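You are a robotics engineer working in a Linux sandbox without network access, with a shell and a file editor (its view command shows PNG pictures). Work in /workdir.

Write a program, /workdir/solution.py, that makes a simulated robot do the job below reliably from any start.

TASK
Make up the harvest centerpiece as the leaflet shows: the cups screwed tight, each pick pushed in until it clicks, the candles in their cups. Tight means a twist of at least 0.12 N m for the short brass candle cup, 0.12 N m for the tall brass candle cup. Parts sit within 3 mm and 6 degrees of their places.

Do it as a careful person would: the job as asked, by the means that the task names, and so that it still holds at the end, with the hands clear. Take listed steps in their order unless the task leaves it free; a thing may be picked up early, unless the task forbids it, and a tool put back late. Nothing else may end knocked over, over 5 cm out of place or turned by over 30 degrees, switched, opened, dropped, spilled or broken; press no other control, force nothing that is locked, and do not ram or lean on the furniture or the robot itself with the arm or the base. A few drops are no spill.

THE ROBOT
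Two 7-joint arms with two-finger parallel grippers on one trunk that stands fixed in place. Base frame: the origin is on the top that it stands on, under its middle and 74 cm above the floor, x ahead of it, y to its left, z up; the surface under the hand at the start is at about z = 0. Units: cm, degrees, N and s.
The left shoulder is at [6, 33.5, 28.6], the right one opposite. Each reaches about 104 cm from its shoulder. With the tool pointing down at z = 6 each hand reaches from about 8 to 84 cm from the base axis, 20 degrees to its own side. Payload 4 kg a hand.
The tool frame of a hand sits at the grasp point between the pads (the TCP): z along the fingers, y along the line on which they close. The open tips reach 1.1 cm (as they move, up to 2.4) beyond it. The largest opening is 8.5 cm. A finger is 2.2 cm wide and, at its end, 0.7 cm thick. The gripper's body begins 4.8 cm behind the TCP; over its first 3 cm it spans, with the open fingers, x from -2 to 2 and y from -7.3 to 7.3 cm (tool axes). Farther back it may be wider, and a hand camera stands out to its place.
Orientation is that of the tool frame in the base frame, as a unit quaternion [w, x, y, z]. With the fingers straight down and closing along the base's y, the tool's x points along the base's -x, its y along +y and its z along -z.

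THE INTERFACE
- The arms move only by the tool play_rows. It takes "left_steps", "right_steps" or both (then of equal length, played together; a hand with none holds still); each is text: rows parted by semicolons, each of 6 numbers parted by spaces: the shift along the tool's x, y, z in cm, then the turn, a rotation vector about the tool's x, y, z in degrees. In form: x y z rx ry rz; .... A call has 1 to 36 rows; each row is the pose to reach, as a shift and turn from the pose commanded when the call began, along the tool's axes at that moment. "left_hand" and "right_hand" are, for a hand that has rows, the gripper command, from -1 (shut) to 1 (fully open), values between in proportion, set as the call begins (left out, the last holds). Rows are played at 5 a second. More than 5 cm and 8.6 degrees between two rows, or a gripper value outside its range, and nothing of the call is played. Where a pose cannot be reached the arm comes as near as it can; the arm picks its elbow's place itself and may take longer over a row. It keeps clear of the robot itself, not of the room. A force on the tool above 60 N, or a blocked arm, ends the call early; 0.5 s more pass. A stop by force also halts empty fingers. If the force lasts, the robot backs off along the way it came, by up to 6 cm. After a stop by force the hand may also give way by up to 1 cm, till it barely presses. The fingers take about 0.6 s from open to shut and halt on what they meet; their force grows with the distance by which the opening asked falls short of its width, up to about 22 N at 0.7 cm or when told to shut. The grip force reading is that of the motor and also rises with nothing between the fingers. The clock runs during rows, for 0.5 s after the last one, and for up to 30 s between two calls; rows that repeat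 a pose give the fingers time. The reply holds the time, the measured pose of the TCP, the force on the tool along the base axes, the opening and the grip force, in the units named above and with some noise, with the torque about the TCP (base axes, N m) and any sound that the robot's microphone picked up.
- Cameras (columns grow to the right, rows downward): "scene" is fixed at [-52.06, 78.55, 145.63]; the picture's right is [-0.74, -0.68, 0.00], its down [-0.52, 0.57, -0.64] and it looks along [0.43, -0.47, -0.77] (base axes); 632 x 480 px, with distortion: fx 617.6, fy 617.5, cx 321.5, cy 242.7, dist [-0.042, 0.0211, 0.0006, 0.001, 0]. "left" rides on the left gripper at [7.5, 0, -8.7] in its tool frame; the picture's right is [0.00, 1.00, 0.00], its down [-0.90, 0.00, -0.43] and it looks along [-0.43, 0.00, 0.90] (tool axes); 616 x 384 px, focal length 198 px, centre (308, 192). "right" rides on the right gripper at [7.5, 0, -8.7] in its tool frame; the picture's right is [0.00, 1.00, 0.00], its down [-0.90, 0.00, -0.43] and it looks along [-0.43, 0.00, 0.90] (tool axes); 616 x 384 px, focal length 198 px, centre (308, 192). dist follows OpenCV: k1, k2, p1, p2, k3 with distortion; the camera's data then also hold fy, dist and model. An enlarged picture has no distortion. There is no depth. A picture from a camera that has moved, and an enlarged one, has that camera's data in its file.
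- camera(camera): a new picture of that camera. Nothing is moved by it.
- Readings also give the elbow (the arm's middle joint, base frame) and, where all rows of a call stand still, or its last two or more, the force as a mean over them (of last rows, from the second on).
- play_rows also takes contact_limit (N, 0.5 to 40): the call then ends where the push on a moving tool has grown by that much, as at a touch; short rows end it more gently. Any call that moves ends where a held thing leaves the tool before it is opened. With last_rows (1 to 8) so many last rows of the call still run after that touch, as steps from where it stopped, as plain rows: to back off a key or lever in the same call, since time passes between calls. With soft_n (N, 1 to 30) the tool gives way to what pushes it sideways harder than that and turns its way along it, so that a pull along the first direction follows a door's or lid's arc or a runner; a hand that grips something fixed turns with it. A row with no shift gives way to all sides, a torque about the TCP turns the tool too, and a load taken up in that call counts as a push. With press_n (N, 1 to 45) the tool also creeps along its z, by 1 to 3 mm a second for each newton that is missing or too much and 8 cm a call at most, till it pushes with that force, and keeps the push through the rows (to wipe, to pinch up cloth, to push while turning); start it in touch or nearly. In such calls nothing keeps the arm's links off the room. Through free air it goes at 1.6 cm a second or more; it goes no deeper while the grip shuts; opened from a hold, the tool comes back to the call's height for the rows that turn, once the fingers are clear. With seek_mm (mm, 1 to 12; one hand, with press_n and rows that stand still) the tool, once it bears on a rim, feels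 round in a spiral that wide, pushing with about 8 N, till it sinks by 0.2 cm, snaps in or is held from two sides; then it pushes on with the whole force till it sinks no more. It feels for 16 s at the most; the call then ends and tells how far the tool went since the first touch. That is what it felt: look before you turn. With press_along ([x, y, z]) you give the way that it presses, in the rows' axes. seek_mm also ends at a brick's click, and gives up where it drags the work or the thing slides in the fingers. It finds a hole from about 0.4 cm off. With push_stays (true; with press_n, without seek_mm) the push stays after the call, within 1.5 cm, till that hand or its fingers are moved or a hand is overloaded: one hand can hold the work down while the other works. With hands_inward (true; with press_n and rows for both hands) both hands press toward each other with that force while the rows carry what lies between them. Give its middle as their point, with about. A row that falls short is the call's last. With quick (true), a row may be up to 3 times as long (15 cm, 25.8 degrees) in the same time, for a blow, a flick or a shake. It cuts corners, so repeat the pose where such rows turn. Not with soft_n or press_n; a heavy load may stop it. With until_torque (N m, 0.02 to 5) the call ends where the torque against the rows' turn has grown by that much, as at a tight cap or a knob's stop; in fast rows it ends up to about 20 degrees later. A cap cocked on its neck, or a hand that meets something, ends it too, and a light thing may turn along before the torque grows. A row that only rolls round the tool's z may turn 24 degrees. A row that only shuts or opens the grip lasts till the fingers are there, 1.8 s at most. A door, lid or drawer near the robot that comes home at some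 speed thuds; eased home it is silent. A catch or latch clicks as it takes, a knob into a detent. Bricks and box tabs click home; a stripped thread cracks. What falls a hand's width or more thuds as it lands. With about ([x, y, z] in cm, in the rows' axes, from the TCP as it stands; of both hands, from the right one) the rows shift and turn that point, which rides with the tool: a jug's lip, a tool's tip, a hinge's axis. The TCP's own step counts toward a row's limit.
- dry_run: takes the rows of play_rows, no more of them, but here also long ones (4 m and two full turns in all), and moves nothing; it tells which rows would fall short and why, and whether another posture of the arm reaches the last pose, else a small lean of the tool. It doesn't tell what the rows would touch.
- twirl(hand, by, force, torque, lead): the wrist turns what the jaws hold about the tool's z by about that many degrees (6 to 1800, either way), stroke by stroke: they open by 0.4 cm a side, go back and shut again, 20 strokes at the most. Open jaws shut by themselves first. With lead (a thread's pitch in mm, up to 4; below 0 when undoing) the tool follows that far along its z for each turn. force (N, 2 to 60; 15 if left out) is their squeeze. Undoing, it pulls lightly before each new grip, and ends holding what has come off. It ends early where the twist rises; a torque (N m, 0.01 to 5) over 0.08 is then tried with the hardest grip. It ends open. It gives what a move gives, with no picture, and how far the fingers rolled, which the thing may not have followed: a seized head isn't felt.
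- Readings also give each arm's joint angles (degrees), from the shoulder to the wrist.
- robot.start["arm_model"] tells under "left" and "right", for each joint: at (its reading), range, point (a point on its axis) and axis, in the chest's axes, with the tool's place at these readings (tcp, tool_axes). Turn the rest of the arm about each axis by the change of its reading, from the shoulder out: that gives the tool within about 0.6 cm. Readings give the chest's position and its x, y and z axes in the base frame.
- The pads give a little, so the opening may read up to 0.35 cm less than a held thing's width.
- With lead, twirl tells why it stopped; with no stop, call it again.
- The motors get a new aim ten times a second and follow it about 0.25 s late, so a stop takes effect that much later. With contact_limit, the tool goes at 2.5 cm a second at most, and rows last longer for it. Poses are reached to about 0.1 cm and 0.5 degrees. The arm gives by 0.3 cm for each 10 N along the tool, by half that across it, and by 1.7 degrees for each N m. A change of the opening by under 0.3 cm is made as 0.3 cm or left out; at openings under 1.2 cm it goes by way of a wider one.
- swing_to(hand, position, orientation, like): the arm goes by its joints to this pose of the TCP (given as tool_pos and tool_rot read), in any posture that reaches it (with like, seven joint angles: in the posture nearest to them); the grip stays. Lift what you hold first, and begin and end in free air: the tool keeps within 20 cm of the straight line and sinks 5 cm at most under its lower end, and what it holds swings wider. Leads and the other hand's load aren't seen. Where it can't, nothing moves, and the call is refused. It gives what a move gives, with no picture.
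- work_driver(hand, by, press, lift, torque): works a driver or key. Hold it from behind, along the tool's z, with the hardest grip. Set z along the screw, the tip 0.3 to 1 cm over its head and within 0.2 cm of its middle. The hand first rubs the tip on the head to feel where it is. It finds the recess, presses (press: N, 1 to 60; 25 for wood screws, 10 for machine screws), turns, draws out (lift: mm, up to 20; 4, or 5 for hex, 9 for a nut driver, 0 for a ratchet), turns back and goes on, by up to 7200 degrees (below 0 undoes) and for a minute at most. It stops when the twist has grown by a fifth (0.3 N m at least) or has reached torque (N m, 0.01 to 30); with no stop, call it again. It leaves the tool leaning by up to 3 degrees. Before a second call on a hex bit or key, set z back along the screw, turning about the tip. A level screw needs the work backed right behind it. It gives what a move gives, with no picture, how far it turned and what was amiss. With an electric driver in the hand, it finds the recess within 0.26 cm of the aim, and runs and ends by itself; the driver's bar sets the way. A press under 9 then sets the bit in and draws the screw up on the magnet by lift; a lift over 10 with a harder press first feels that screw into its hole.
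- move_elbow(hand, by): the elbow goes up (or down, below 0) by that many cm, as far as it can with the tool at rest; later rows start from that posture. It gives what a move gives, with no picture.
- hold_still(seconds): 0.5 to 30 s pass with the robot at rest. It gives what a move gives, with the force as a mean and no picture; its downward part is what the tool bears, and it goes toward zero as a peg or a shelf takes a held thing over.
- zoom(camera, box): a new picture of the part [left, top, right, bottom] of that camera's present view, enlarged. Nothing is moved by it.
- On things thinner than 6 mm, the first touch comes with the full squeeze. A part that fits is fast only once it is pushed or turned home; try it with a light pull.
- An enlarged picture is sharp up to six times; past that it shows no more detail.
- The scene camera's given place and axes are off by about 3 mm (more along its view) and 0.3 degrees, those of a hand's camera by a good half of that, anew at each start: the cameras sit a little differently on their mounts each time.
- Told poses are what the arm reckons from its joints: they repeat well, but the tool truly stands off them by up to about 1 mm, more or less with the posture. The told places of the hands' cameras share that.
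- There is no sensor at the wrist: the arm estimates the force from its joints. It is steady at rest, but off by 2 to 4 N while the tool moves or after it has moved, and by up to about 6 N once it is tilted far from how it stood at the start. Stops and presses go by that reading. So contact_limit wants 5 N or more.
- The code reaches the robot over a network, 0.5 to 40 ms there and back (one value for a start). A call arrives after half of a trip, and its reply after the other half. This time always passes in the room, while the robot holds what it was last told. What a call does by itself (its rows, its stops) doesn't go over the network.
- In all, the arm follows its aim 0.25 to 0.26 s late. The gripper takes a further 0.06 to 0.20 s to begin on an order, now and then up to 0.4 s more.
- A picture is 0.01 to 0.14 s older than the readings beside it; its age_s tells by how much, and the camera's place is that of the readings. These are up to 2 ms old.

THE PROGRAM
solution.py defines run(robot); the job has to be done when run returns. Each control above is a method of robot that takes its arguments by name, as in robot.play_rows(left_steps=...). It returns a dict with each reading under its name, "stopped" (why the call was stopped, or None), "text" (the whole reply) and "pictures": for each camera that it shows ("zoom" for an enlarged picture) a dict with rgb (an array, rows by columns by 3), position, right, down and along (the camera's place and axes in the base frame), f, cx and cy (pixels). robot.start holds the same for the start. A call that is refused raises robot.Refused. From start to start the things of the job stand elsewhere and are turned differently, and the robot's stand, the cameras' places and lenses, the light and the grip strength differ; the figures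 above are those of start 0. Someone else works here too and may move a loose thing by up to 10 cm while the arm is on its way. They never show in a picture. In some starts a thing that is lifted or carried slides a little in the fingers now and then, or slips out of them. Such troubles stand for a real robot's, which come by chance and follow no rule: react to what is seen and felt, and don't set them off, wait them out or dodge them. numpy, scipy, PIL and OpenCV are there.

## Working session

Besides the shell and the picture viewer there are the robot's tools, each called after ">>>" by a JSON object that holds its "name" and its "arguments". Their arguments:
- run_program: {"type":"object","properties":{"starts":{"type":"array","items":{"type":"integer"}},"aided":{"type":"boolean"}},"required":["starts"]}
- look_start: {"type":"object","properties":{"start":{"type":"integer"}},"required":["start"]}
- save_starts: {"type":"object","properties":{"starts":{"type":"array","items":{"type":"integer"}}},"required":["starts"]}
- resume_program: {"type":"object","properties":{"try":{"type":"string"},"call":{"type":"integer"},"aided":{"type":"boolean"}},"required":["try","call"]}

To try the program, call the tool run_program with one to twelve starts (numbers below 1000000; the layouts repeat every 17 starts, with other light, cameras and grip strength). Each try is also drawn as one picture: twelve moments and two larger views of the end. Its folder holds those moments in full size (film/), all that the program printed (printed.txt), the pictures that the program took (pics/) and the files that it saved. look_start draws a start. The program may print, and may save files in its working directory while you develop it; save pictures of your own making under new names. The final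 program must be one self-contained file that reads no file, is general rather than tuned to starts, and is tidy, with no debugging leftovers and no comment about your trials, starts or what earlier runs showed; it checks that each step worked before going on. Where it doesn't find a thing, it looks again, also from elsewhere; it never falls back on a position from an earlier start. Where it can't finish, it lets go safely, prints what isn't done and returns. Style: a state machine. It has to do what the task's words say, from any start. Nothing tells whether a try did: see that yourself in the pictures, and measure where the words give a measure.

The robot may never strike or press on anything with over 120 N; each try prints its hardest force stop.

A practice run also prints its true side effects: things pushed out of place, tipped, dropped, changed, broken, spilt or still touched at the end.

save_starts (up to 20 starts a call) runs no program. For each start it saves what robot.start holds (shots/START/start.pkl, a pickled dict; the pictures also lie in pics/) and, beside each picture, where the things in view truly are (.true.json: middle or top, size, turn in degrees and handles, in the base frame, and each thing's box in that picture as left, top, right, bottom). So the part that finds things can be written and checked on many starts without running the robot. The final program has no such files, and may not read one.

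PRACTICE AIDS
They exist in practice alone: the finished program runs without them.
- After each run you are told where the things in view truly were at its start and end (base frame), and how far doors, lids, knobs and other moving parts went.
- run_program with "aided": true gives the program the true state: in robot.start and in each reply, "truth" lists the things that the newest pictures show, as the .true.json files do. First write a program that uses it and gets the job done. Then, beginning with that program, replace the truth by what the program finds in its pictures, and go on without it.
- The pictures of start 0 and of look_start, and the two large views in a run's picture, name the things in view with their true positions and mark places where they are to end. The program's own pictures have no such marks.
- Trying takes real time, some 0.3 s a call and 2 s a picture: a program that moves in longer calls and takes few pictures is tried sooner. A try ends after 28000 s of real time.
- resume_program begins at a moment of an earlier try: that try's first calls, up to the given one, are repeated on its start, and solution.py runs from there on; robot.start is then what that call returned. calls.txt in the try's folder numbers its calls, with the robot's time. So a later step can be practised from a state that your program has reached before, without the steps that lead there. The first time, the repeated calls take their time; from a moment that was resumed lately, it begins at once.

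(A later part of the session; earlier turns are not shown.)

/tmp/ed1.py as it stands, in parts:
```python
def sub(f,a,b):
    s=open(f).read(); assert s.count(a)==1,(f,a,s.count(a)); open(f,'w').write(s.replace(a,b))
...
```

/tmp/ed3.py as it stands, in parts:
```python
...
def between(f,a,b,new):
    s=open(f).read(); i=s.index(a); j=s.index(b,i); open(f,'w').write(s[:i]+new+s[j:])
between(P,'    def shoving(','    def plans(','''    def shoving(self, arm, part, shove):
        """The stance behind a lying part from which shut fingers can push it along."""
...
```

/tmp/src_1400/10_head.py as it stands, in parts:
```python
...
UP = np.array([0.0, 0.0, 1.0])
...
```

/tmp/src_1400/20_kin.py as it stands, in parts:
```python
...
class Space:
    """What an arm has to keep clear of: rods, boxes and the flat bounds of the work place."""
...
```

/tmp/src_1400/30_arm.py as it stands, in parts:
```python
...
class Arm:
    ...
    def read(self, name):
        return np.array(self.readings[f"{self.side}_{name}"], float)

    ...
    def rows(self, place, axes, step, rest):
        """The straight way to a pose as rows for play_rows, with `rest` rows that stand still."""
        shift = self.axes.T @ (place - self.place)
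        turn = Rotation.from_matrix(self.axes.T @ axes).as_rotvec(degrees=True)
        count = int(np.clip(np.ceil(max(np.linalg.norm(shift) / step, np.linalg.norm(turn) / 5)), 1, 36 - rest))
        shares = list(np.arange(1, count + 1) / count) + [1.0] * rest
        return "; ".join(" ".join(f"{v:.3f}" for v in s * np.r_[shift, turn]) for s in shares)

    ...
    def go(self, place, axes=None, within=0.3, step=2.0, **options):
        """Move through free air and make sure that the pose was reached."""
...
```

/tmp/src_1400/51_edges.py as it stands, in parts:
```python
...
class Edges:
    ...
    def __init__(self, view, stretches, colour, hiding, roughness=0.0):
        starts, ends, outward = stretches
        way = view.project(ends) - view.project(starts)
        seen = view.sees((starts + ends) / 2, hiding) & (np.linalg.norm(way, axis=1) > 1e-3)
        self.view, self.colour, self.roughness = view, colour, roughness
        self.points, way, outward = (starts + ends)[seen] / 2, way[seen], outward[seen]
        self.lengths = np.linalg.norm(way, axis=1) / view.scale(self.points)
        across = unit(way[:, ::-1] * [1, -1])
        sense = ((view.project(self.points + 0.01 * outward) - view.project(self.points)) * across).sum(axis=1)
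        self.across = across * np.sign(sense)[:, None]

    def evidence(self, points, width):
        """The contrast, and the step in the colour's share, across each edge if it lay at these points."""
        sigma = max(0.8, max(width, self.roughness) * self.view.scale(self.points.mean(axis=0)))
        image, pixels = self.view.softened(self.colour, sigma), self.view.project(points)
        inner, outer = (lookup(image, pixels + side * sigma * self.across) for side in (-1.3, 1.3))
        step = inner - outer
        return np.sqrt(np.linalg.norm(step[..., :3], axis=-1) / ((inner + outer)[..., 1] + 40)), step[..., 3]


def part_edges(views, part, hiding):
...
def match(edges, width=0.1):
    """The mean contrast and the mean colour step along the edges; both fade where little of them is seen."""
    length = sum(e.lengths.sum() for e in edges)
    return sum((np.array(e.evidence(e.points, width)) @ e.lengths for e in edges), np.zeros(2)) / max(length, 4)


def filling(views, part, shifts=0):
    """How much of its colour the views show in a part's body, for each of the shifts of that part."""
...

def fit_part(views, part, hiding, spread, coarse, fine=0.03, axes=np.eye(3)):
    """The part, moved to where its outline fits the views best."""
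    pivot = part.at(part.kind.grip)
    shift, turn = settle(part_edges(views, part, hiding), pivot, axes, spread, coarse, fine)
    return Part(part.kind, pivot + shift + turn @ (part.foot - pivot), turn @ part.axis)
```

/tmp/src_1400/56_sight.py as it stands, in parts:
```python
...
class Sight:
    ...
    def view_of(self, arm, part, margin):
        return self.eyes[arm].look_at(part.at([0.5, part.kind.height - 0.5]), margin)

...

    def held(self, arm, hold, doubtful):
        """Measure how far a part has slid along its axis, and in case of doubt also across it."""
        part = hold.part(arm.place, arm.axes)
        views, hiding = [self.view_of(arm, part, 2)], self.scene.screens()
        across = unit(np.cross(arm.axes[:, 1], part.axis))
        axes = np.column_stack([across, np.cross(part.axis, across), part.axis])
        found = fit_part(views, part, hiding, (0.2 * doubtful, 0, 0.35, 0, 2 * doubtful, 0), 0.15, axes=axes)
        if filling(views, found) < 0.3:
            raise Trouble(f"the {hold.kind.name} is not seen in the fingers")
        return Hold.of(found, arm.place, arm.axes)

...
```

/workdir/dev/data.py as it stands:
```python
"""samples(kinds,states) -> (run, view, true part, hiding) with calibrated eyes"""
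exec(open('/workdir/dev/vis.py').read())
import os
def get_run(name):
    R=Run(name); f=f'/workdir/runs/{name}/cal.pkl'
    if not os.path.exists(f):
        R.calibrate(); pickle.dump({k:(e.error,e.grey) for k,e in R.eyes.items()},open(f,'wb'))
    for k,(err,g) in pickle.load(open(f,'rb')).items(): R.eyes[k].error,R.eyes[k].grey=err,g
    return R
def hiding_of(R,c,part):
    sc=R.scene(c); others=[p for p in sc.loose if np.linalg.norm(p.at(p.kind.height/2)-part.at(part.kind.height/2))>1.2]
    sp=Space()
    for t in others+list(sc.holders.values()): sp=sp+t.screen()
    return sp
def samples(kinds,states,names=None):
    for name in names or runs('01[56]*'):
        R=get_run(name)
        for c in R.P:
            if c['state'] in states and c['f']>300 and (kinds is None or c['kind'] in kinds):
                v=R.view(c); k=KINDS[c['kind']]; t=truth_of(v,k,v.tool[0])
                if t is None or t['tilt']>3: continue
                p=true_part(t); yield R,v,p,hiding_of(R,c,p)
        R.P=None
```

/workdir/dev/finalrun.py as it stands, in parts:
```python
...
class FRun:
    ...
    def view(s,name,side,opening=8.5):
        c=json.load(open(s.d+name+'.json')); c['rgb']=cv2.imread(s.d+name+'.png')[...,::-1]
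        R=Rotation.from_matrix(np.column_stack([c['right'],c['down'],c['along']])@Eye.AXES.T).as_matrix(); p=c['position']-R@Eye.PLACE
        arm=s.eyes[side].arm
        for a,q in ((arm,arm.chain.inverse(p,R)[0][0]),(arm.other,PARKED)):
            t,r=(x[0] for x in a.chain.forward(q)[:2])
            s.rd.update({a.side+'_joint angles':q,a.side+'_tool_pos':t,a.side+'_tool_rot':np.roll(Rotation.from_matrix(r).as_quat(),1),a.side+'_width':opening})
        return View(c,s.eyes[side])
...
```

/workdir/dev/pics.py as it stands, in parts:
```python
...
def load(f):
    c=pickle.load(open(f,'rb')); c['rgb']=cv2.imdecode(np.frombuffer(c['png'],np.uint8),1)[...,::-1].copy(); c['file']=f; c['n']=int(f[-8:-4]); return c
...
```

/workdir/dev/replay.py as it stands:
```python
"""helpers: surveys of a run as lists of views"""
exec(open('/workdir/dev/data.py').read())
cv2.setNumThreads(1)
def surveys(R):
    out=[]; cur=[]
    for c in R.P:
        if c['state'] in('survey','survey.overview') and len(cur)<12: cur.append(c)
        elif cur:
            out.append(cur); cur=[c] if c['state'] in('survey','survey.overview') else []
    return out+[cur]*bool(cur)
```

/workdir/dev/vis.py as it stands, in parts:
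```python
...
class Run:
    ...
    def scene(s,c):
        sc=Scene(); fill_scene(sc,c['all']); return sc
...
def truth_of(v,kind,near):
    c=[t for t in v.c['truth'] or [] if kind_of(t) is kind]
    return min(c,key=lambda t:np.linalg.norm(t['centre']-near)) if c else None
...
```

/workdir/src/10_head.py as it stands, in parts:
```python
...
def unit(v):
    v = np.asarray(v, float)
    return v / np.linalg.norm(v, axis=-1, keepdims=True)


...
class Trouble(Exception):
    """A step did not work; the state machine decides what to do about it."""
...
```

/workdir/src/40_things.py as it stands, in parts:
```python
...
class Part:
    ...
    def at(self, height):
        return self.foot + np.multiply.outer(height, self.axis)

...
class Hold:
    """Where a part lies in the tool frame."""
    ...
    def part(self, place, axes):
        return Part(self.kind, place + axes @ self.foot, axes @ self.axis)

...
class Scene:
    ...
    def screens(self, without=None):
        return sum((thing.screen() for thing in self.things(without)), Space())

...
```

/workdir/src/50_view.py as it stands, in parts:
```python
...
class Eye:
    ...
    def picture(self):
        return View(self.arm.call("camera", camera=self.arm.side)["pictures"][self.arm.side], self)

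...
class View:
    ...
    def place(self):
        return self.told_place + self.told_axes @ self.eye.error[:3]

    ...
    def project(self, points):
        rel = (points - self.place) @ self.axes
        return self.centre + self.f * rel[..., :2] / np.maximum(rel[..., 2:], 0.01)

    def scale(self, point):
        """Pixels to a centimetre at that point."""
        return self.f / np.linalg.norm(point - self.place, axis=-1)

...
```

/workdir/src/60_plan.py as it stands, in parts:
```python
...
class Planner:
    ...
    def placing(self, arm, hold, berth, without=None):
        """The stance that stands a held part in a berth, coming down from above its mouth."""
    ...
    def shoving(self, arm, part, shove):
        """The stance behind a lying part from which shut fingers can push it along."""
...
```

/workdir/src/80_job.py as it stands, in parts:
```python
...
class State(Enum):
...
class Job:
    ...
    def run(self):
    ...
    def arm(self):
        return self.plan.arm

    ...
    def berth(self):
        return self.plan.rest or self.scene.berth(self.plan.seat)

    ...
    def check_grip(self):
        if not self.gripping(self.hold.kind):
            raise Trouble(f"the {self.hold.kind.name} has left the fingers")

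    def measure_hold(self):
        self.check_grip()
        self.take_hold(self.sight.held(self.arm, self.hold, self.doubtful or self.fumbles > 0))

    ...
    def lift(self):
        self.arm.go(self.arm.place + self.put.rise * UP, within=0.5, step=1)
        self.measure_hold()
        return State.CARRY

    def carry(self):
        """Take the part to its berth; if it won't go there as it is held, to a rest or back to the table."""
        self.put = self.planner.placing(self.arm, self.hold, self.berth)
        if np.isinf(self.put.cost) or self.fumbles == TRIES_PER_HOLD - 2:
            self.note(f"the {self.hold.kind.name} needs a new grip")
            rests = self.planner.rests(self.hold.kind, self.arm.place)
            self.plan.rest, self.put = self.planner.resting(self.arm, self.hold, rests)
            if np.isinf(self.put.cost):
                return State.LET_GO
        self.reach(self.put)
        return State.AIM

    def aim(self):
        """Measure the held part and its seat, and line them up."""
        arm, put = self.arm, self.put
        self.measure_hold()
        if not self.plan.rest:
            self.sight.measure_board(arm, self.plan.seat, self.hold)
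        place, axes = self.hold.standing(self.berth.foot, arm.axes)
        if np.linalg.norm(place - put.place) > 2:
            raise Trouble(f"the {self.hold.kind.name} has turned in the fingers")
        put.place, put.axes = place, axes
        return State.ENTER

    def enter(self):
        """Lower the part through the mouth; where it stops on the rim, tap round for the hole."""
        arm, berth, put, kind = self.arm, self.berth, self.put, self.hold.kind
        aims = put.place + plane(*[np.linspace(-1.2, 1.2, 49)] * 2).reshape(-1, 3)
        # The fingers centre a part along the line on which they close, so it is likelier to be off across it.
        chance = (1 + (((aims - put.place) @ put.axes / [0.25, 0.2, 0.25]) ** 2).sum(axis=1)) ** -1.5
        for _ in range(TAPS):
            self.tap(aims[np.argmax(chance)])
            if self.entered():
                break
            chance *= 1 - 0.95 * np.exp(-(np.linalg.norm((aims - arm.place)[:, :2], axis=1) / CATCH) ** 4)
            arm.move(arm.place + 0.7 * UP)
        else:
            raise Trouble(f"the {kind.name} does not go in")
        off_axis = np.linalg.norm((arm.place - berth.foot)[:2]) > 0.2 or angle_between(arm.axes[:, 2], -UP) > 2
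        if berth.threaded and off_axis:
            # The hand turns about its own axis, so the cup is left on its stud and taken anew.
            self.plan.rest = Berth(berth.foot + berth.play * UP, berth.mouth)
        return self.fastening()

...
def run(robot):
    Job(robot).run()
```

```bash
cd /workdir; cp /tmp/final_021.py solution.py
cat dev/lg.sh dev/vs.sh; n=$(grep -an TROUBLE runs/023_start64/log.txt | head -1 | cut -d: -f1); sed -n "$((n-16)),$((n+2))p" runs/023_start64/log.txt | cut -c1-230
```

```text
#!/bin/bash
# lg.sh run from to  : compact log lines by call number
awk -v a=$2 -v b=$3 '{ if ($1 ~ /^[0-9]+$/) n=$1; if (n>=a && n<=b) print }' /workdir/runs/$1/log.txt | sed -E "s/stopped in row [0-9]+ \([a-z ]*\): //; s/play_rows //; s/the force on the tool changed by as much as was asked; the commanded pose now lies on the row.s line, as far along as the tool got/TOUCH/; s/, /,/g; s/(_hand': -?[0-9]\.[0-9]{2})[0-9]*/\1/; s/'//g" | cut -c1-${4:-230}
#!/bin/bash
# vs.sh run [grep pattern] : vision lines with the call number before them
awk '{ if ($1 ~ /^[0-9]+$/) n=$1; else print n, $0 }' /workdir/runs/$1/log.txt | sed -E "s/, /,/g; s/'//g; s/ VIS//; s/ t=[0-9.]+//; s/-0\.0([],])/0\1/g; s/0\.0([],)])/0\1/g; s/([[,-])0\./\1./g" | grep -E "${2:-.}" | cut -c1-${3:-200}
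VIS locate short cup ([-0.14, -0.1, 0.0], 0, 0.0)  [[0.53, 0.54]] t=0.1
125 351.5 grasp play_rows right  p [36.16, -2.04, 8.07] w 4.83 F [1.1, 0.8, 1.0] q [46, 34, 1, 107, -1, 40, -104]  
126 354.2 grasp play_rows right {'contact_limit': 12} p [36.21, -2.1, 3.54] w 4.83 F [0.3, -0.2, 3.4] q [46, 39, 1, 109, -1, 32, -104]  
127 355.1 grasp play_rows right  p [36.11, -2.06, 3.45] w 4.83 F [0.2, 1.3, 3.0] q [46, 39, 1, 109, -1, 32, -104]  
128 357.0 grasp play_rows right {'right_hand': -1.0} p [36.12, -2.05, 3.45] w 2.85 F [0.4, 1.2, 3.0] q [46, 39, 1, 109, -1, 32, -104]  
129 358.8 lift play_rows right  p [36.15, -2.03, 8.08] w 2.88 F [0.9, -0.9, 0.5] q [47, 34, 2, 107, -1, 39, -104]  HELD d=[-0.09, 0.03, 2.23] tilt 0/0
130 None lift.measure_hold.held.view_of zoom right HELD d=[-0.09, 0.03, 2.23] tilt 0/0
VIS held short cup ([-0.09, -0.03, 2.19], 0, 0.1) was ([-0.09, -0.03, 2.23], 0, 0.1) dfoot [0.0, -0.0, 0.04]  [] t=0.1
131 360.5 carry.reach play_rows right  p [36.1, -2.01, 15.14] w 2.88 F [0.1, -0.5, -0.5] q [47, 27, 2, 103, -1, 50, -104]  HELD d=[-0.1, 0.09, 2.15] tilt 0/0
132 364.8 carry.reach swing_to right  p [24.96, 34.05, 17.17] w 2.88 F [-0.5, 0.0, 0.9] q [74, 66, -2, 20, 1, 94, -64]  HELD d=[-0.09, 0.04, 2.19] tilt 1/0
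133 368.3 carry.reach play_rows right {'contact_limit': 15} p [25.0, 33.99, 10.2] w 2.88 F [0.0, 0.7, 0.8] q [74, 66, -2, 31, 1, 82, -64]  HELD d=[-0.14, 0.07, 2.22] tilt 1/0
134 None aim.measure_hold.held.view_of zoom right HELD d=[-0.14, 0.07, 2.22] tilt 1/0
VIS held short cup ([-0.15, -0.07, 2.56], 1, 0.2) was ([-0.15, -0.07, 2.21], 1, 0.2) dfoot [-0.0, 0.0, -0.35]  [] t=0.1
135 None aim.measure_board zoom right HELD d=[-0.14, 0.07, 2.56] tilt 1/0
VIS measure_board 0 [0.21, 0.07, -0.16] was [0.11, 0.1, -0.23] [[0.53, 0.54]] t=0.2
136 370.3 enter.tap play_rows right {'contact_limit': 10} p [25.03, 34.02, 9.05] w 2.88 F [1.9, 0.0, 1.6] q [74, 67, -2, 33, 2, 80, -65] stopped in row 5 (right hand): the force on the tool changed by as much as was asked; the com
TROUBLE stopped in row 5 (right hand): the force on the tool changed by as much as was asked; the commanded pose now lies on the row's line, as far along as the tool got
137 372.2 recover play_rows right  p [24.99, 34.01, 13.99] w 2.88 F [0.7, 0.5, -1.5] q [74, 65, -2, 27, 1, 88, -64]  HELD d=[-0.13, -0.01, 2.55] tilt 1/0
138 373.8 carry.reach play_rows right  p [25.0, 34.0, 20.09] w 2.88 F [0.8, -0.1, -0.7] q [74, 68, -1, 11, 1, 102, -64]  HELD d=[-0.14, -0.02, 2.55] tilt 1/0
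```

```bash
cd /workdir; for r in 61 62 63 64 65 66; do echo "== $r"; dev/vs.sh 023_start$r "held" 150 | python3 -c "
import sys,re
for l in sys.stdin:
    m=re.search(r'\(\[([^\]]*)\]',l)
    if 'FAILED' in l or (m and max(abs(float(x)) for x in m.group(1).split(','))>0.45): print(l.strip()[:135])
" | head -8; done; python3 - <<'E'
import pickle,cv2,numpy as np
ims=[]
for n in (130,134):
    c=pickle.load(open(f'/workdir/runs/023_start64/p{n:04d}.pkl','rb')); ims.append(cv2.imdecode(np.frombuffer(c['png'],np.uint8),1))
cv2.imwrite('/tmp/a.png',np.hstack(ims))
E
```

```text
== 61
119 held short cup ([-.04,.04,2.0],0,.3) was ([-.04,.04,2.52],0,.3) dfoot [.11,0,.51]  []
124 held short cup ([-.12,-.03,1.93],1,.2) was ([-.12,-.03,1.83],1,.2) dfoot [-.02,0,-.1]  []
== 62
== 63
586 held orange pumpkin ([.83,-.2,-1.04],129,84.7) was ([.74,-.2,-1.41],129,84.3) dfoot [-.28,0,-.3]  []
590 held orange pumpkin ([-.92,-.23,-.99],47,.2) was ([-.92,-.23,-.95],47,.1) dfoot [-.04,0,.03]  []
608 held orange pumpkin ([-.81,-.92,-.25],48,.2) was ([-.81,-.92,.03],48,.2) dfoot [.16,0,.23]  []
612 held orange pumpkin ([-.8,-.86,-.12],48,0) was ([-.8,-.86,-.31],48,0) dfoot [-.11,0,-.16]  []
681 held orange pumpkin ([-2.07,-.95,.43],65,.1) was ([-2.07,-.95,.51],65,.1) dfoot [.03,0,.07]  []
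685 held orange pumpkin ([-2.08,-1.04,.52],65,.1) was ([-2.08,-1.04,.45],65,.1) dfoot [-.02,0,-.06]  []
== 64
130 held short cup ([-.09,-.03,2.19],0,.1) was ([-.09,-.03,2.23],0,.1) dfoot [0,0,.04]  []
134 held short cup ([-.15,-.07,2.56],1,.2) was ([-.15,-.07,2.21],1,.2) dfoot [0,0,-.35]  []
141 held short cup ([-.21,0,2.63],1,4.4) was ([-.09,0,2.58],1,.1) dfoot [.28,0,-.06]  []
973 held red candle ([.05,.08,1.91],0,.3) was ([.05,.08,1.86],0,.3) dfoot [-.01,0,-.05]  []
978 held red candle ([.07,.08,1.94],0,.1) was ([.07,.08,1.94],0,.1) dfoot [0,0,0]  []
1123 held red candle ([.16,.13,2.11],2,.3) was ([-.09,.13,2.14],2,.2) dfoot [-.25,0,.08]  []
1266 held red candle ([.34,.1,2.2],4,.7) was ([.38,.1,2.22],4,0) dfoot [.13,0,0]  []
1273 held red candle ([.39,.13,2.17],3,.1) was ([.32,.13,2.18],3,.2) dfoot [-.08,0,.03]  []
== 65
== 66
```

View /tmp/a.png

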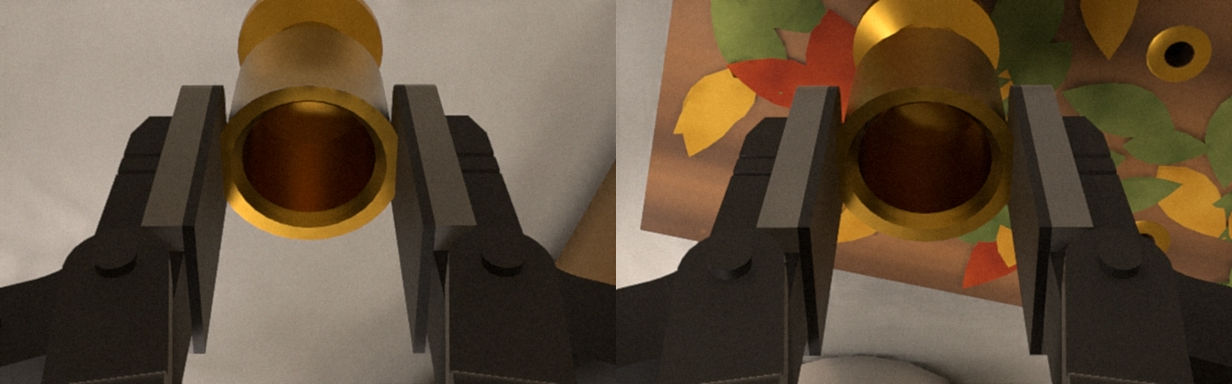

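```bash
cd /workdir; cat > dev/evalslide.py <<'E'
"""evalslide.py run... : score curves of held parts over slides, saved to /tmp/slide_<run>.pkl"""
exec(open('/workdir/dev/replay.py').read())
SL=np.arange(-3,3.01,0.2)
for name in sys.argv[1:]:
    R=get_run(name); out=[]
    for c in R.P:
        if not c['state'].endswith('held.view_of') or not c['hold']: continue
        v=R.view(c); k=KINDS[c['hold'][0]]; mine=Hold(k,*c['hold'][1:]).part(*v.tool); t=truth_of(v,k,v.tool[0])
        if t is None or t['tilt']>4 or not mine.upright: continue
        dz=t['centre'][2]-mine.at(k.height/2)[2]; p=Part(k,mine.foot+dz*UP,mine.axis); rows=[]
        for s in SL:
            q=Part(k,p.foot-s*UP,p.axis); E=part_edges([v],q,Space())
            rows.append([*match(E,0.12),sum(e.lengths.sum() for e in E),float(filling([v],q))])
        out.append((name,c.get('n'),k.name,dz,np.array(rows)))
    pickle.dump(out,open(f'/tmp/slide_{name}.pkl','wb')); print(name,len(out),flush=True); R.P=None
E
cat dev/pics.py | head -20; export OMP_NUM_THREADS=1; (timeout 560 python3 dev/evalslide.py 020_start35 020_start36 020_start37 020_start39 020_start40 023_start61 023_start66 > /tmp/e1.txt 2>&1 &); timeout 560 python3 dev/evalslide.py 020_start41 020_start47 020_start48 020_start50 022_start60 023_start64 > /tmp/e2.txt 2>&1; sleep 10; cat /tmp/e1.txt /tmp/e2.txt | tr '\n' ' '
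cat > /tmp/an.py <<'E'
import pickle,glob,numpy as np,collections
D=[o for f in glob.glob('/tmp/slide_*.pkl') for o in pickle.load(open(f,'rb'))]; SL=np.arange(-3,3.01,0.2)
for nm,fn in (('sum',lambda r:r[:,0]+r[:,1]),('total',lambda r:(r[:,0]+r[:,1])*r[:,2]/r[15,2]),('sum+fill',lambda r:r[:,0]+r[:,1]+.5*r[:,3])):
    by=collections.defaultdict(list)
    for name,n,k,dz,r in D:
        s=fn(r); near=s[np.abs(SL)<.45].max(); by[k].append((near-s[SL>.65].max(),near-s[SL<-.65].max()))
    print(nm,{k[:9]:np.round(np.r_[np.min(v,0),np.median(v,0)],2).tolist() for k,v in by.items()})
print([(o[0],o[1],o[2],round(o[3],1)) for o in D if abs(o[3])>1])
E
python3 /tmp/an.py
```

```text
import glob,pickle,cv2,numpy as np
def load(f):
    c=pickle.load(open(f,'rb')); c['rgb']=cv2.imdecode(np.frombuffer(c['png'],np.uint8),1)[...,::-1].copy(); c['file']=f; c['n']=int(f[-8:-4]); return c
def pics(run,state=None):
    for f in sorted(glob.glob(f'/workdir/runs/{run}/p[0-9]*.pkl')):
        c=load(f)
        if state is None or c['state']==state or (state.endswith('*') and c['state'].startswith(state[:-1])): yield c
def sheet(ims,out,cols=3,scale=1,flip=True):
    ims=[np.ascontiguousarray(i[::-1,::-1] if flip else i) for i in ims]
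    if scale!=1: ims=[cv2.resize(i,None,fx=scale,fy=scale,interpolation=cv2.INTER_AREA) for i in ims]
    h=max(i.shape[0] for i in ims); w=max(i.shape[1] for i in ims)
    M=np.zeros((h*((len(ims)+cols-1)//cols),w*min(cols,len(ims)),3),np.uint8)
    for k,i in enumerate(ims):
        if i.ndim==2: i=np.dstack([i]*3)
        M[h*(k//cols):h*(k//cols)+i.shape[0],w*(k%cols):w*(k%cols)+i.shape[1]]=i
    cv2.imwrite(out,M[...,::-1])
020_start35 28 020_start36 27 020_start37 27 020_start39 28 020_start40 29 023_start61 33 023_start66 28 020_start41 28 020_start47 30 020_start48 29 020_start50 44 022_start60 26 023_start64 41 sum {'short cup': [0.21, 0.21, 0.41, 0.4], 'tall cup': [0.34, 0.1, 0.56, 0.4], 'leaf pick': [0.12, 0.25, 0.34, 0.37], 'orange pu': [0.22, 0.38, 0.35, 0.51], 'yellow pu': [0.33, 0.47, 0.46, 0.57], 'purple pe': [0.28, 0.45, 0.35, 0.59], 'pink peon': [0.26, 0.49, 0.38, 0.57], 'cream can': [-0.06, -0.06, 0.05, 0.08], 'red candl': [-0.02, 0.04, 0.1, 0.19]}
total {'short cup': [0.19, 0.32, 0.48, 0.58], 'tall cup': [0.33, 0.02, 0.57, 0.51], 'leaf pick': [0.14, 0.24, 0.38, 0.4], 'orange pu': [0.23, 0.46, 0.33, 0.56], 'yellow pu': [0.32, 0.51, 0.46, 0.59], 'purple pe': [0.27, 0.45, 0.36, 0.58], 'pink peon': [0.27, 0.46, 0.37, 0.57], 'cream can': [-0.04, 0.03, 0.05, 0.13], 'red candl': [0.02, 0.06, 0.13, 0.28]}
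sum+fill {'short cup': [0.14, 0.23, 0.36, 0.55], 'tall cup': [0.28, 0.13, 0.5, 0.5], 'leaf pick': [0.11, 0.28, 0.35, 0.45], 'orange pu': [0.28, 0.59, 0.41, 0.67], 'yellow pu': [0.33, 0.6, 0.48, 0.69], 'purple pe': [0.33, 0.59, 0.39, 0.73], 'pink peon': [0.27, 0.63, 0.43, 0.71], 'cream can': [-0.05, -0.06, 0.06, 0.08], 'red candl': [-0.0, 0.06, 0.11, 0.2]}
[('023_start61', 119, 'short cup', np.float64(-2.5)), ('023_start61', 124, 'short cup', np.float64(-1.8)), ('023_start61', 130, 'short cup', np.float64(-1.9)), ('023_start64', 130, 'short cup', np.float64(-2.2)), ('023_start64', 134, 'short cup', np.float64(-2.2)), ('023_start64', 141, 'short cup', np.float64(-2.6)), ('023_start64', 148, 'short cup', np.float64(-2.6)), ('023_start64', 973, 'red candle', np.float64(-1.9)), ('023_start64', 978, 'red candle', np.float64(-1.9)), ('023_start64', 1123, 'red candle', np.float64(-2.1)), ('023_start64', 1266, 'red candle', np.float64(-2.2)), ('023_start64', 1273, 'red candle', np.float64(-2.2))]
```

```bash
cd /workdir; cat > /tmp/an2.py <<'E'
exec(open('/tmp/an.py').read().split('for nm')[0]); import cv2
C=[(r[np.abs(SL)<.45,:2].sum(1).max()-r[np.abs(SL)>.65,:2].sum(1).max(),name,n,k,dz,r) for name,n,k,dz,r in D if 'candle' in k]; C.sort(key=lambda c:c[0])
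sel=C[:4]+[c for c in C if c[2] in(973,978)]; ims=[]
for m,name,n,k,dz,r in sel:
    print(name,n,k,round(dz,1),round(m,2),np.round(r[::2,:2].sum(1)*100).astype(int).tolist(),np.round(r[::6,2]).tolist())
    c=pickle.load(open(f'/workdir/runs/{name}/p{n:04d}.pkl','rb')); ims.append(cv2.resize(cv2.imdecode(np.frombuffer(c['png'],np.uint8),1),(462,288)))
cv2.imwrite('/tmp/a.png',np.vstack([np.hstack(ims[:3]),np.hstack(ims[3:6])]))
E
python3 /tmp/an2.py
```

```text
022_start60 393 cream candle -0.1 -0.06 [66, 66, 66, 66, 66, 66, 68, 71, 65, 62, 68, 67, 69, 72, 76, 77] [18.0, 20.0, 25.0, 25.0, 24.0, 21.0]
020_start47 422 cream candle 0.0 -0.06 [65, 73, 72, 73, 71, 73, 70, 63, 65, 63, 65, 61, 60, 62, 65, 68] [16.0, 17.0, 20.0, 22.0, 22.0, 21.0]
020_start40 401 cream candle 0.2 -0.04 [67, 67, 65, 66, 65, 67, 66, 70, 72, 67, 68, 67, 65, 68, 74, 76] [14.0, 17.0, 21.0, 23.0, 22.0, 19.0]
020_start37 437 cream candle 0.1 -0.03 [65, 65, 65, 62, 64, 65, 66, 72, 75, 71, 77, 75, 73, 74, 75, 78] [17.0, 20.0, 24.0, 25.0, 25.0, 22.0]
023_start64 973 red candle -1.9 0.08 [79, 85, 81, 82, 81, 90, 96, 102, 116, 108, 106, 107, 107, 106, 106, 106] [17.0, 17.0, 18.0, 17.0, 17.0, 16.0]
023_start64 978 red candle -1.9 0.08 [89, 94, 89, 87, 85, 91, 96, 105, 120, 113, 110, 111, 110, 110, 110, 107] [17.0, 17.0, 17.0, 18.0, 17.0, 16.0]
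```

View /tmp/a.png

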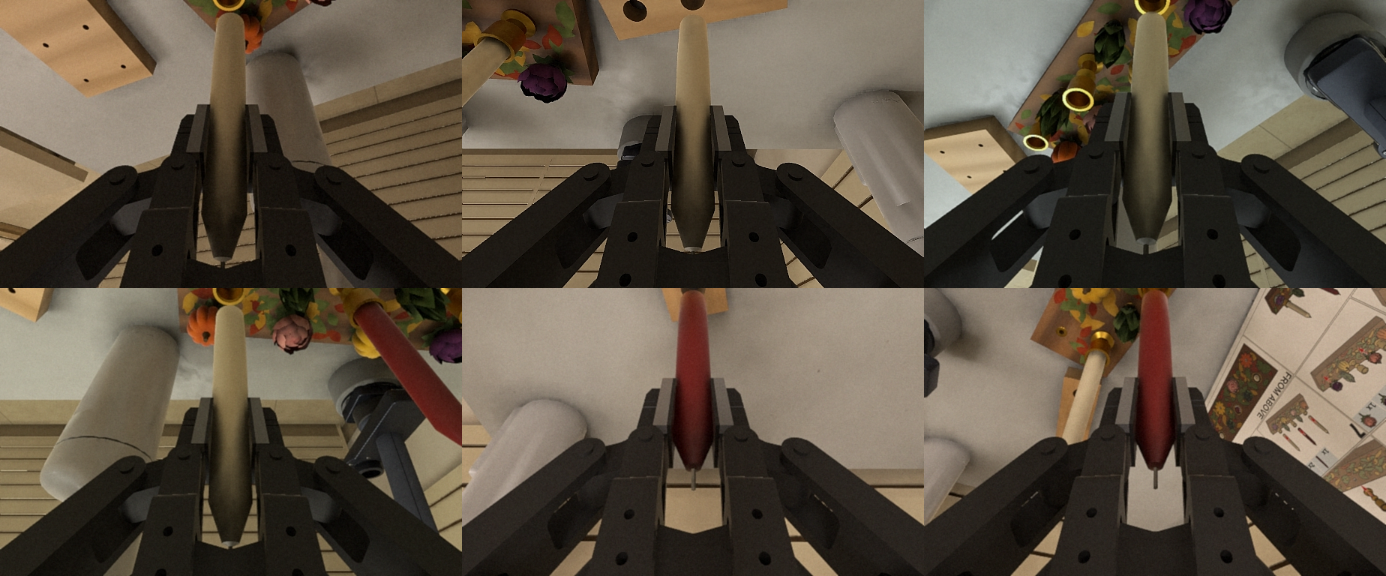

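```bash
cd /workdir; cat > dev/evalslide.py <<'E'
"""evalslide.py run... : score curves of held parts over slides, saved to /tmp/slide_<run>.pkl"""
exec(open('/workdir/dev/replay.py').read())
SL=np.arange(-3,3.01,0.2)
for name in sys.argv[1:]:
    R=get_run(name); out=[]
    for c in R.P:
        if not c['state'].endswith('held.view_of') or not c['hold']: continue
        v=R.view(c); k=KINDS[c['hold'][0]]; mine=Hold(k,*c['hold'][1:]).part(*v.tool); t=truth_of(v,k,v.tool[0])
        if t is None or t['tilt']>4 or not mine.upright: continue
        dz=t['centre'][2]-mine.at(k.height/2)[2]; p=Part(k,mine.foot+dz*UP,mine.axis); rows=[]
        for s in SL:
            q=Part(k,p.foot-s*UP,p.axis); E=part_edges([v],q,Space()); cat=lambda f:np.concatenate([f(e) for e in E],axis=-1) if E else np.zeros(0)
            rows.append(dict(ev=cat(lambda e:np.array(e.evidence(e.points,0.1))).reshape(2,-1),L=cat(lambda e:e.lengths),h=cat(lambda e:(e.points-q.foot)@q.axis),
                 m=cat(lambda e:np.abs(((v.project(e.points-.1*UP)-v.project(e.points))*e.across).sum(1))/.1/v.scale(e.points))))
        out.append((name,c.get('n'),k.name,dz,rows))
    pickle.dump(out,open(f'/tmp/slide_{name}.pkl','wb')); print(name,len(out),flush=True); R.P=None
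E
export OMP_NUM_THREADS=1; (timeout 560 python3 dev/evalslide.py 020_start35 020_start36 020_start37 020_start39 020_start40 023_start61 023_start66 023_start62 018_start0 018_start21 > /tmp/e1.txt 2>&1 &); timeout 560 python3 dev/evalslide.py 020_start41 020_start47 020_start48 020_start50 022_start60 023_start64 019_start29 019_start32 018_start25 018_start26 > /tmp/e2.txt 2>&1; sleep 15; cat /tmp/e1.txt /tmp/e2.txt | wc -l
cat > /tmp/an.py <<'E'
import pickle,glob,numpy as np,collections
D=[o for f in glob.glob('/tmp/slide_*.pkl') for o in pickle.load(open(f,'rb'))]; SL=np.arange(-3,3.01,0.2)
def sc(r,w,c,floor): w=w*r['L']; return (c@r['ev'])@w/max(w.sum(),floor)
V={'tipC':lambda r:sc(r,r['h']>13.55,np.array([1,0]),2),'tipS':lambda r:sc(r,r['h']>13.55,np.array([1,1]),2),'endsS':lambda r:sc(r,(r['h']>13.55)|(r['h']<.25),np.array([1,1]),3),
   'mS':lambda r:sc(r,r['m'],np.array([1,1]),1.5),'mC':lambda r:sc(r,r['m'],np.array([1,0.3]),1.5),'m2S':lambda r:sc(r,r['m']**2,np.array([1,1]),.7),'m2C':lambda r:sc(r,r['m']**2,np.array([1,.3]),.7),'m>S':lambda r:sc(r,r['m']>.25,np.array([1,1]),3),'m>C':lambda r:sc(r,r['m']>.25,np.array([1,.3]),3)}
for nm,fn in V.items():
    by=collections.defaultdict(list)
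    for name,n,k,dz,rows in D:
        if nm[0]!='m' and 'candle' not in k: continue
        s=np.array([fn(r) for r in rows]); near=s[np.abs(SL)<.45].max(); by[k if 'candle' in k else 'other'].append((near-s[SL>.65].max(),near-s[SL<-.65].max()))
    print(nm,{k[:5]:np.round(np.r_[np.min(v,0),np.percentile(v,10,0),np.median(v,0)],2).tolist() for k,v in by.items()})
E
python3 /tmp/an.py
```

```text
20
tipC {'cream': [0.07, 0.11, 0.12, 0.15, 0.2, 0.25], 'red c': [0.09, 0.11, 0.13, 0.24, 0.3, 0.33]}
tipS {'cream': [-0.08, 0.04, 0.02, 0.12, 0.15, 0.3], 'red c': [0.13, 0.44, 0.31, 0.52, 0.64, 0.86]}
endsS {'cream': [0.09, -0.04, 0.17, 0.11, 0.29, 0.25], 'red c': [0.1, 0.07, 0.32, 0.23, 0.52, 0.42]}
mS {'other': [0.17, 0.15, 0.36, 0.38, 0.5, 0.53], 'cream': [0.06, 0.0, 0.14, 0.11, 0.28, 0.27], 'red c': [0.24, 0.18, 0.32, 0.28, 0.56, 0.56]}
mC {'other': [0.07, 0.05, 0.15, 0.15, 0.26, 0.22], 'cream': [0.08, 0.07, 0.15, 0.15, 0.21, 0.24], 'red c': [0.14, 0.12, 0.22, 0.21, 0.33, 0.32]}
m2S {'other': [0.17, 0.12, 0.37, 0.36, 0.53, 0.54], 'cream': [-0.04, 0.05, 0.19, 0.15, 0.36, 0.37], 'red c': [0.3, 0.3, 0.47, 0.4, 0.69, 0.61]}
m2C {'other': [0.07, 0.03, 0.15, 0.14, 0.27, 0.23], 'cream': [0.02, 0.06, 0.2, 0.19, 0.28, 0.3], 'red c': [0.27, 0.17, 0.31, 0.27, 0.41, 0.38]}
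m>S {'other': [0.19, 0.21, 0.34, 0.38, 0.51, 0.53], 'cream': [0.08, -0.02, 0.13, 0.14, 0.28, 0.3], 'red c': [0.23, 0.19, 0.34, 0.35, 0.56, 0.58]}
m>C {'other': [0.05, 0.08, 0.13, 0.16, 0.27, 0.23], 'cream': [0.07, 0.11, 0.13, 0.17, 0.21, 0.27], 'red c': [0.14, 0.13, 0.2, 0.24, 0.31, 0.35]}
```

```bash
cd /workdir; cat > /tmp/ed4.py <<'E'
exec(open('/tmp/ed3.py').read().split("between(P,'    def shoving(")[0])
G='src/51_edges.py'; S='src/56_sight.py'
sub(G,'''    def evidence(self, points, width):''','''    def lengths_across(self, way):
        """The lengths, each counted as far as a shift that way moves its edge in the picture."""
        moves = self.view.project(self.points + 0.1 * way) - self.view.project(self.points)
        return self.lengths * np.abs((moves * self.across).sum(axis=1)) / 0.1 / self.view.scale(self.points)

    def evidence(self, points, width):''')
sub(G,'''def fit_part(''','''def fit_sag(views, part, hiding):
    """How far a part has sunk in the fingers, judged by the edges that move with it."""
    def score(sag):
        edges = part_edges(views, Part(part.kind, part.foot - sag * UP, part.axis), hiding)
        weights = [e.lengths_across(UP) for e in edges]
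        total = sum(np.dot([1, 0.5], e.evidence(e.points, 0.1)) @ w for e, w in zip(edges, weights))
        return total / max(sum(w.sum() for w in weights), 1.5) - 0.02 * abs(sag)

    return max(np.arange(-1, 3.3, 0.2), key=score)


def fit_part(''')
between(S,'    def held(','        across = unit(','''    def sag(self, arm, hold):
        part = hold.part(arm.place, arm.axes)
        return fit_sag([self.view_of(arm, part, 3)], part, self.scene.screens())

    def held(self, arm, hold, doubtful):
        """Measure how far a part has slid in the fingers, and in case of doubt also how it has tilted."""
        part = hold.part(arm.place, arm.axes)
        views, hiding = [self.view_of(arm, part, 2.5)], self.scene.screens()
        part.foot = part.foot - fit_sag(views, part, hiding) * UP
''')
sub(S,'(0.2 * doubtful, 0, 0.35, 0, 2 * doubtful, 0)','(0.2 * doubtful, 0, 0.2, 0, 2 * doubtful, 0)')
sub(J,'''        self.arm.go(self.arm.place + self.put.rise * UP, within=0.5, step=1)
        self.measure_hold()
        return State.CARRY''','''        self.arm.go(self.arm.place + self.put.rise * UP, within=0.5, step=1)
        self.check_grip()
        return State.CARRY''')
sub(J,'''        self.put = self.planner.placing(self.arm, self.hold, self.berth)
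''','''        self.measure_hold()
        self.put = self.planner.placing(self.arm, self.hold, self.berth)
''')
sub(J,'''        if np.linalg.norm(place - put.place) > 2:''','''        if np.linalg.norm((place - put.place)[:2]) > 2:''')
sub(J,'''            chance *= 1 - 0.95''','''            if self.sight.sag(arm, self.hold) > 0.7:
                raise Trouble(f"the {kind.name} has slid in the fingers")
            chance *= 1 - 0.95''')
sub(J,'''        if berth.threaded and off_axis:
            # The hand turns about its own axis, so the cup is left on its stud and taken anew.''','''        if berth.threaded and (off_axis or arm.place[2] > self.held.at(kind.grip + 0.8)[2]):
            # The hand has to hold the cup well and on its own axis, so the cup is left on its stud and taken anew.''')
E
python3 /tmp/ed4.py
dev/vs.sh 023_start65 "MEDDLE \[|PLAN|TROUBLE|FAILED" 135 | sed -E 's/stopped in row [0-9]+ \(([a-z]*) hand\): the force.*/TOUCH \1/' | awk '{k=$0; sub(/^[0-9]+ /,"",k); if(k!=p) print; p=k}' | head -50
```

```text
54 MEDDLE [dropcarry,short,0,.25]
59 TROUBLE MEDDLE: the thing left the tool
83 MEDDLE [forcenudge,short,0,0]
83 PLAN short cup right cost 4.8 z [ 0.32 -.56 -.77] y [.87 0.5  0.  ] open 0 rest False shove [-4.38410105 -4.09629808  0.        ]
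90 TROUBLE the short cup had to be pushed into the open
115 PLAN short cup right cost 8.2 z [-.24 -.29 -.93] y [ 0.77 -.64  0.  ] open 4.88 rest True shove None
135 PLAN short cup right cost 2.7 z [ 0.  0. -1.] y [ 0.77 -.64  0.  ] open 4.88 rest False shove None
162 PLAN short cup left cost 4.3 z [ 0.64  0.   -.77] y [. 1. 0.] open 0 rest False shove [-5.30563146 -2.80183419  0.        ]
173 TROUBLE the short cup had to be pushed into the open
198 PLAN short cup left cost 2.9 z [-.08 -.16 -.98] y [ 0.12  0.98 -.17] open 4.88 rest False shove None
211 TROUBLE the short cup needs a new grip
217 TROUBLE the short cup was put down on the table
241 PLAN short cup left cost 9.2 z [-.59 -.31 -.75] y [-.46  0.89  0.  ] open 4.88 rest True shove None
260 TROUBLE TOUCH left
284 TROUBLE the short cup needs a new grip
466 MEDDLE [droplift,orange,0,0]
468 TROUBLE MEDDLE: the thing left the tool
565 MEDDLE [dropcarry,pink,0,.6]
570 TROUBLE MEDDLE: the thing left the tool
594 MEDDLE [forcenudge,pink,0,0]
594 PLAN pink peony left cost 1.8 z [ 0.17 -.3  -.94] y [.87 0.5  0.  ] open 0 rest False shove [-5.98507697  0.42291093  0.        ]
602 TROUBLE the pink peony had to be pushed into the open
624 PLAN pink peony left cost 13.3 z [-.26 -.05 -.96] y [ 0.19 -.98  0.  ] open 6.2 rest True shove None
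674 TROUBLE no purple peony is seen within reach
826 TROUBLE TOUCH left
841 TROUBLE the purple peony needs a new grip
877 TROUBLE TOUCH left
892 TROUBLE the purple peony needs a new grip
903 TROUBLE no cream candle is seen within reach
926 PLAN red candle right cost 3.6 z [ 0.13 -.46 -.88] y [.97 0.26 0.  ] open 3.8 rest False shove None
930 TROUBLE the red candle is not quite where it seemed to be
930 PLAN red candle right cost 3.6 z [ 0.07 -.27 -.96] y [.97 0.24 0.  ] open 3.8 rest False shove None
943 TROUBLE stopped (right hand): the held thing left the tool; the commanded pose is now the measured one
968 PLAN red candle right cost 5.0 z [ 0.17 -.39 -.9 ] y [.91 0.41 0.  ] open 3.8 rest False shove None
972 TROUBLE the red candle is not quite where it seemed to be
972 PLAN red candle right cost 3.6 z [ 0.12 -.37 -.92] y [.95 0.32 0.  ] open 3.8 rest False shove None
986 TROUBLE stopped (right hand): the held thing left the tool; the commanded pose is now the measured one
1010 PLAN red candle right cost 5.6 z [ 0.03 -.2  -.98] y [.99 0.12 0.  ] open 3.8 rest False shove None
1032 TROUBLE no cream candle is seen within reach
1469 PLAN cream candle left cost 4.8 z [-.56  0.32 -.77] y [-.5  -.87  0.  ] open 0 rest False shove [3.70745321 4.71749835 0.        ]
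1475 TROUBLE TOUCH left
1499 TROUBLE no cream candle is seen within reach
```

```bash
cd /workdir; dev/vs.sh 023_start65 "read_table|locate|confirm" 330 | awk '$1>590 && $1<700 || $1>800 && $1<935' | cut -c1-300; dev/lg.sh 023_start65 822 842 150 | grep -v "^VIS" | cut -c1-150
```

```text
594 read_table [-.04,.03,-.34] 7 [(purple peony,[14.66,49.28,4.0]),(pink peony,[50.12,51.0,1.79],[-.98,.07,.18]),(red candle,[21.05,3.74,3.95],[-.2,.97,.13])]  [[.42,.41],[.42,.41]]
624 read_table [-.04,.03,-.34] 7 [(purple peony,[14.66,49.25,4.0]),(pink peony,[44.4,51.3,1.3],[.91,.18,.37]),(red candle,[21.03,3.7,3.79],[-.21,.97,.12])]  [[.43,.45],[.4,.39]]
631 locate pink peony ([.08,-.02,-.03],69,70.3)  [[.65,.58]]
648 locate pink peony ([-.15,-.07,0],0,0)  [[.56,.66]]
653 locate pink peony ([-.12,.03,0],0,0)  [[.7,.67]]
674 confirm pink peony ([-.01,.01,0],0,0)  [[.55,.52]]
697 read_table [-.05,.02,-.07] 8 [(purple peony,[14.6,49.29,4.0]),(cream candle,[34.28,-4.15,7.4]),(red candle,[21.11,3.77,4.16],[-.2,.97,.16])]  [[.42,.41],[.42,.41]]
806 read_table [-.05,.02,-.07] 8 [(purple peony,[14.62,49.41,4.0])]  [[.42,.38],[.51,.43]]
812 locate purple peony ([.1,.01,0],0,0)  [[.69,.61]]
859 locate purple peony ([.08,-.01,0],0,0)  [[.69,.57]]
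864 locate purple peony ([.05,.01,0],0,0)  [[.7,.66]]
903 locate purple peony ([.06,.04,0],0,0)  [[.7,.65]]
926 read_table [-.03,.05,-.11] 8 [(purple peony,[28.58,55.79,4.0]),(red candle,[20.95,3.79,4.09],[-.26,.96,.14])]  [[.42,.4],[.42,.41]]
930 locate red candle ([-.42,-.01,-.29],83,76.9)  [[.39,.66]]
822 2192.9 carry.reach swing_to left  p [20.45,6.84,17.97] w 4.2 F [0.0,-0.2,2.3] q [40,24,-1,110,-20,70,-30]  HELD d=[-0.09,0.04,-0.16] tilt 0/0
823 2196.6 carry.reach left {contact_limit: 15} p [20.4,6.92,10.95] w 4.2 F [0.6,-0.2,2.6] q [39,33,-2,114,-22,58,-26]  HELD d=[0.02,0.02,-0.13] tilt 
824 None aim.measure_hold.held.view_of zoom left HELD d=[0.02,0.02,-0.13] tilt 1/0
825 None aim.measure_board zoom left HELD d=[-0.08,0.02,-0.1] tilt 1/0
826 2198.3 enter.tap left {contact_limit: 10} p [20.52,6.98,10.44] w 4.2 F [1.9,0.2,4.5] q [39,33,-2,114,-21,58,-26] TOUCH HELD d=[-0.07,-0.0,-0.23] t
TROUBLE TOUCH
827 2200.0 recover left  p [20.53,6.99,15.36] w 4.2 F [-0.1,0.7,2.5] q [39,28,-2,112,-20,66,-29]  HELD d=[-0.06,0.01,-0.21] tilt 1/1
828 2201.7 carry.reach left  p [20.47,6.95,22.37] w 4.2 F [-1.7,-1.1,3.8] q [39,21,-2,106,-19,78,-34]  HELD d=[-0.09,-0.03,-0.19] tilt 1/1
829 2202.9 carry.reach swing_to left  p [20.48,6.84,17.97] w 4.2 F [-0.8,0.6,2.1] q [38,22,-1,114,-24,66,-34]  HELD d=[-0.04,0.05,-0.22] tilt 0/0
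830 2206.4 carry.reach left {contact_limit: 15} p [20.42,6.91,11.01] w 4.2 F [-1.4,0.6,2.2] q [37,31,-2,118,-26,55,-29]  HELD d=[-0.04,0.04,-0.17] til
831 None aim.measure_hold.held.view_of zoom left HELD d=[-0.04,0.04,-0.17] tilt 1/0
832 None aim.measure_board zoom left HELD d=[0.02,0.04,-0.23] tilt 1/1
833 2208.2 enter.tap left {contact_limit: 10} p [20.46,7.01,10.36] w 4.2 F [0.5,-0.8,5.0] q [37,32,-2,118,-26,54,-28] TOUCH HELD d=[-0.05,0.02,-0.25] 
TROUBLE TOUCH
834 2209.9 recover left  p [20.43,7.06,15.29] w 4.2 F [0.2,0.4,1.7] q [37,25,-1,116,-24,62,-32]  HELD d=[0.0,-0.02,-0.24] tilt 0/0
835 2211.5 carry.reach left  p [20.43,6.99,22.28] w 4.2 F [-0.3,-1.2,3.2] q [37,18,-1,110,-22,74,-38]  HELD d=[-0.01,0.01,-0.25] tilt 0/0
836 2212.6 carry.reach swing_to left  p [20.6,6.88,18.02] w 4.2 F [-0.4,1.1,3.2] q [37,22,-1,114,-23,67,-35]  HELD d=[-0.05,-0.01,-0.18] tilt 0/0
837 2216.1 carry.reach left {contact_limit: 15} p [20.41,6.86,10.95] w 4.2 F [-1.6,0.7,1.6] q [37,30,-2,119,-26,54,-29]  HELD d=[-0.03,-0.03,-0.27] ti
838 None aim.measure_hold.held.view_of zoom left HELD d=[-0.03,-0.03,-0.27] tilt 1/1
839 None aim.measure_board zoom left HELD d=[-0.01,-0.03,-0.32] tilt 1/1
840 2217.9 enter.tap left {contact_limit: 10} p [20.56,7.06,10.31] w 4.2 F [-1.1,-1.1,5.1] q [36,32,-2,118,-26,54,-29] TOUCH HELD d=[0.0,-0.03,-0.26] 
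TROUBLE TOUCH
841 2219.6 recover left  p [20.53,7.1,15.19] w 4.2 F [-2.4,-0.8,0.8] q [36,26,-2,116,-24,62,-33]  HELD d=[0.02,0.02,-0.29] tilt 0/0
TROUBLE the purple peony needs a new grip
842 2221.2 carry.reach left  p [20.53,7.11,22.24] w 4.2 F [-1.5,-1.6,3.5] q [36,18,-2,110,-22,74,-38]  HELD d=[-0.01,0.03,-0.33] tilt 0/0
```

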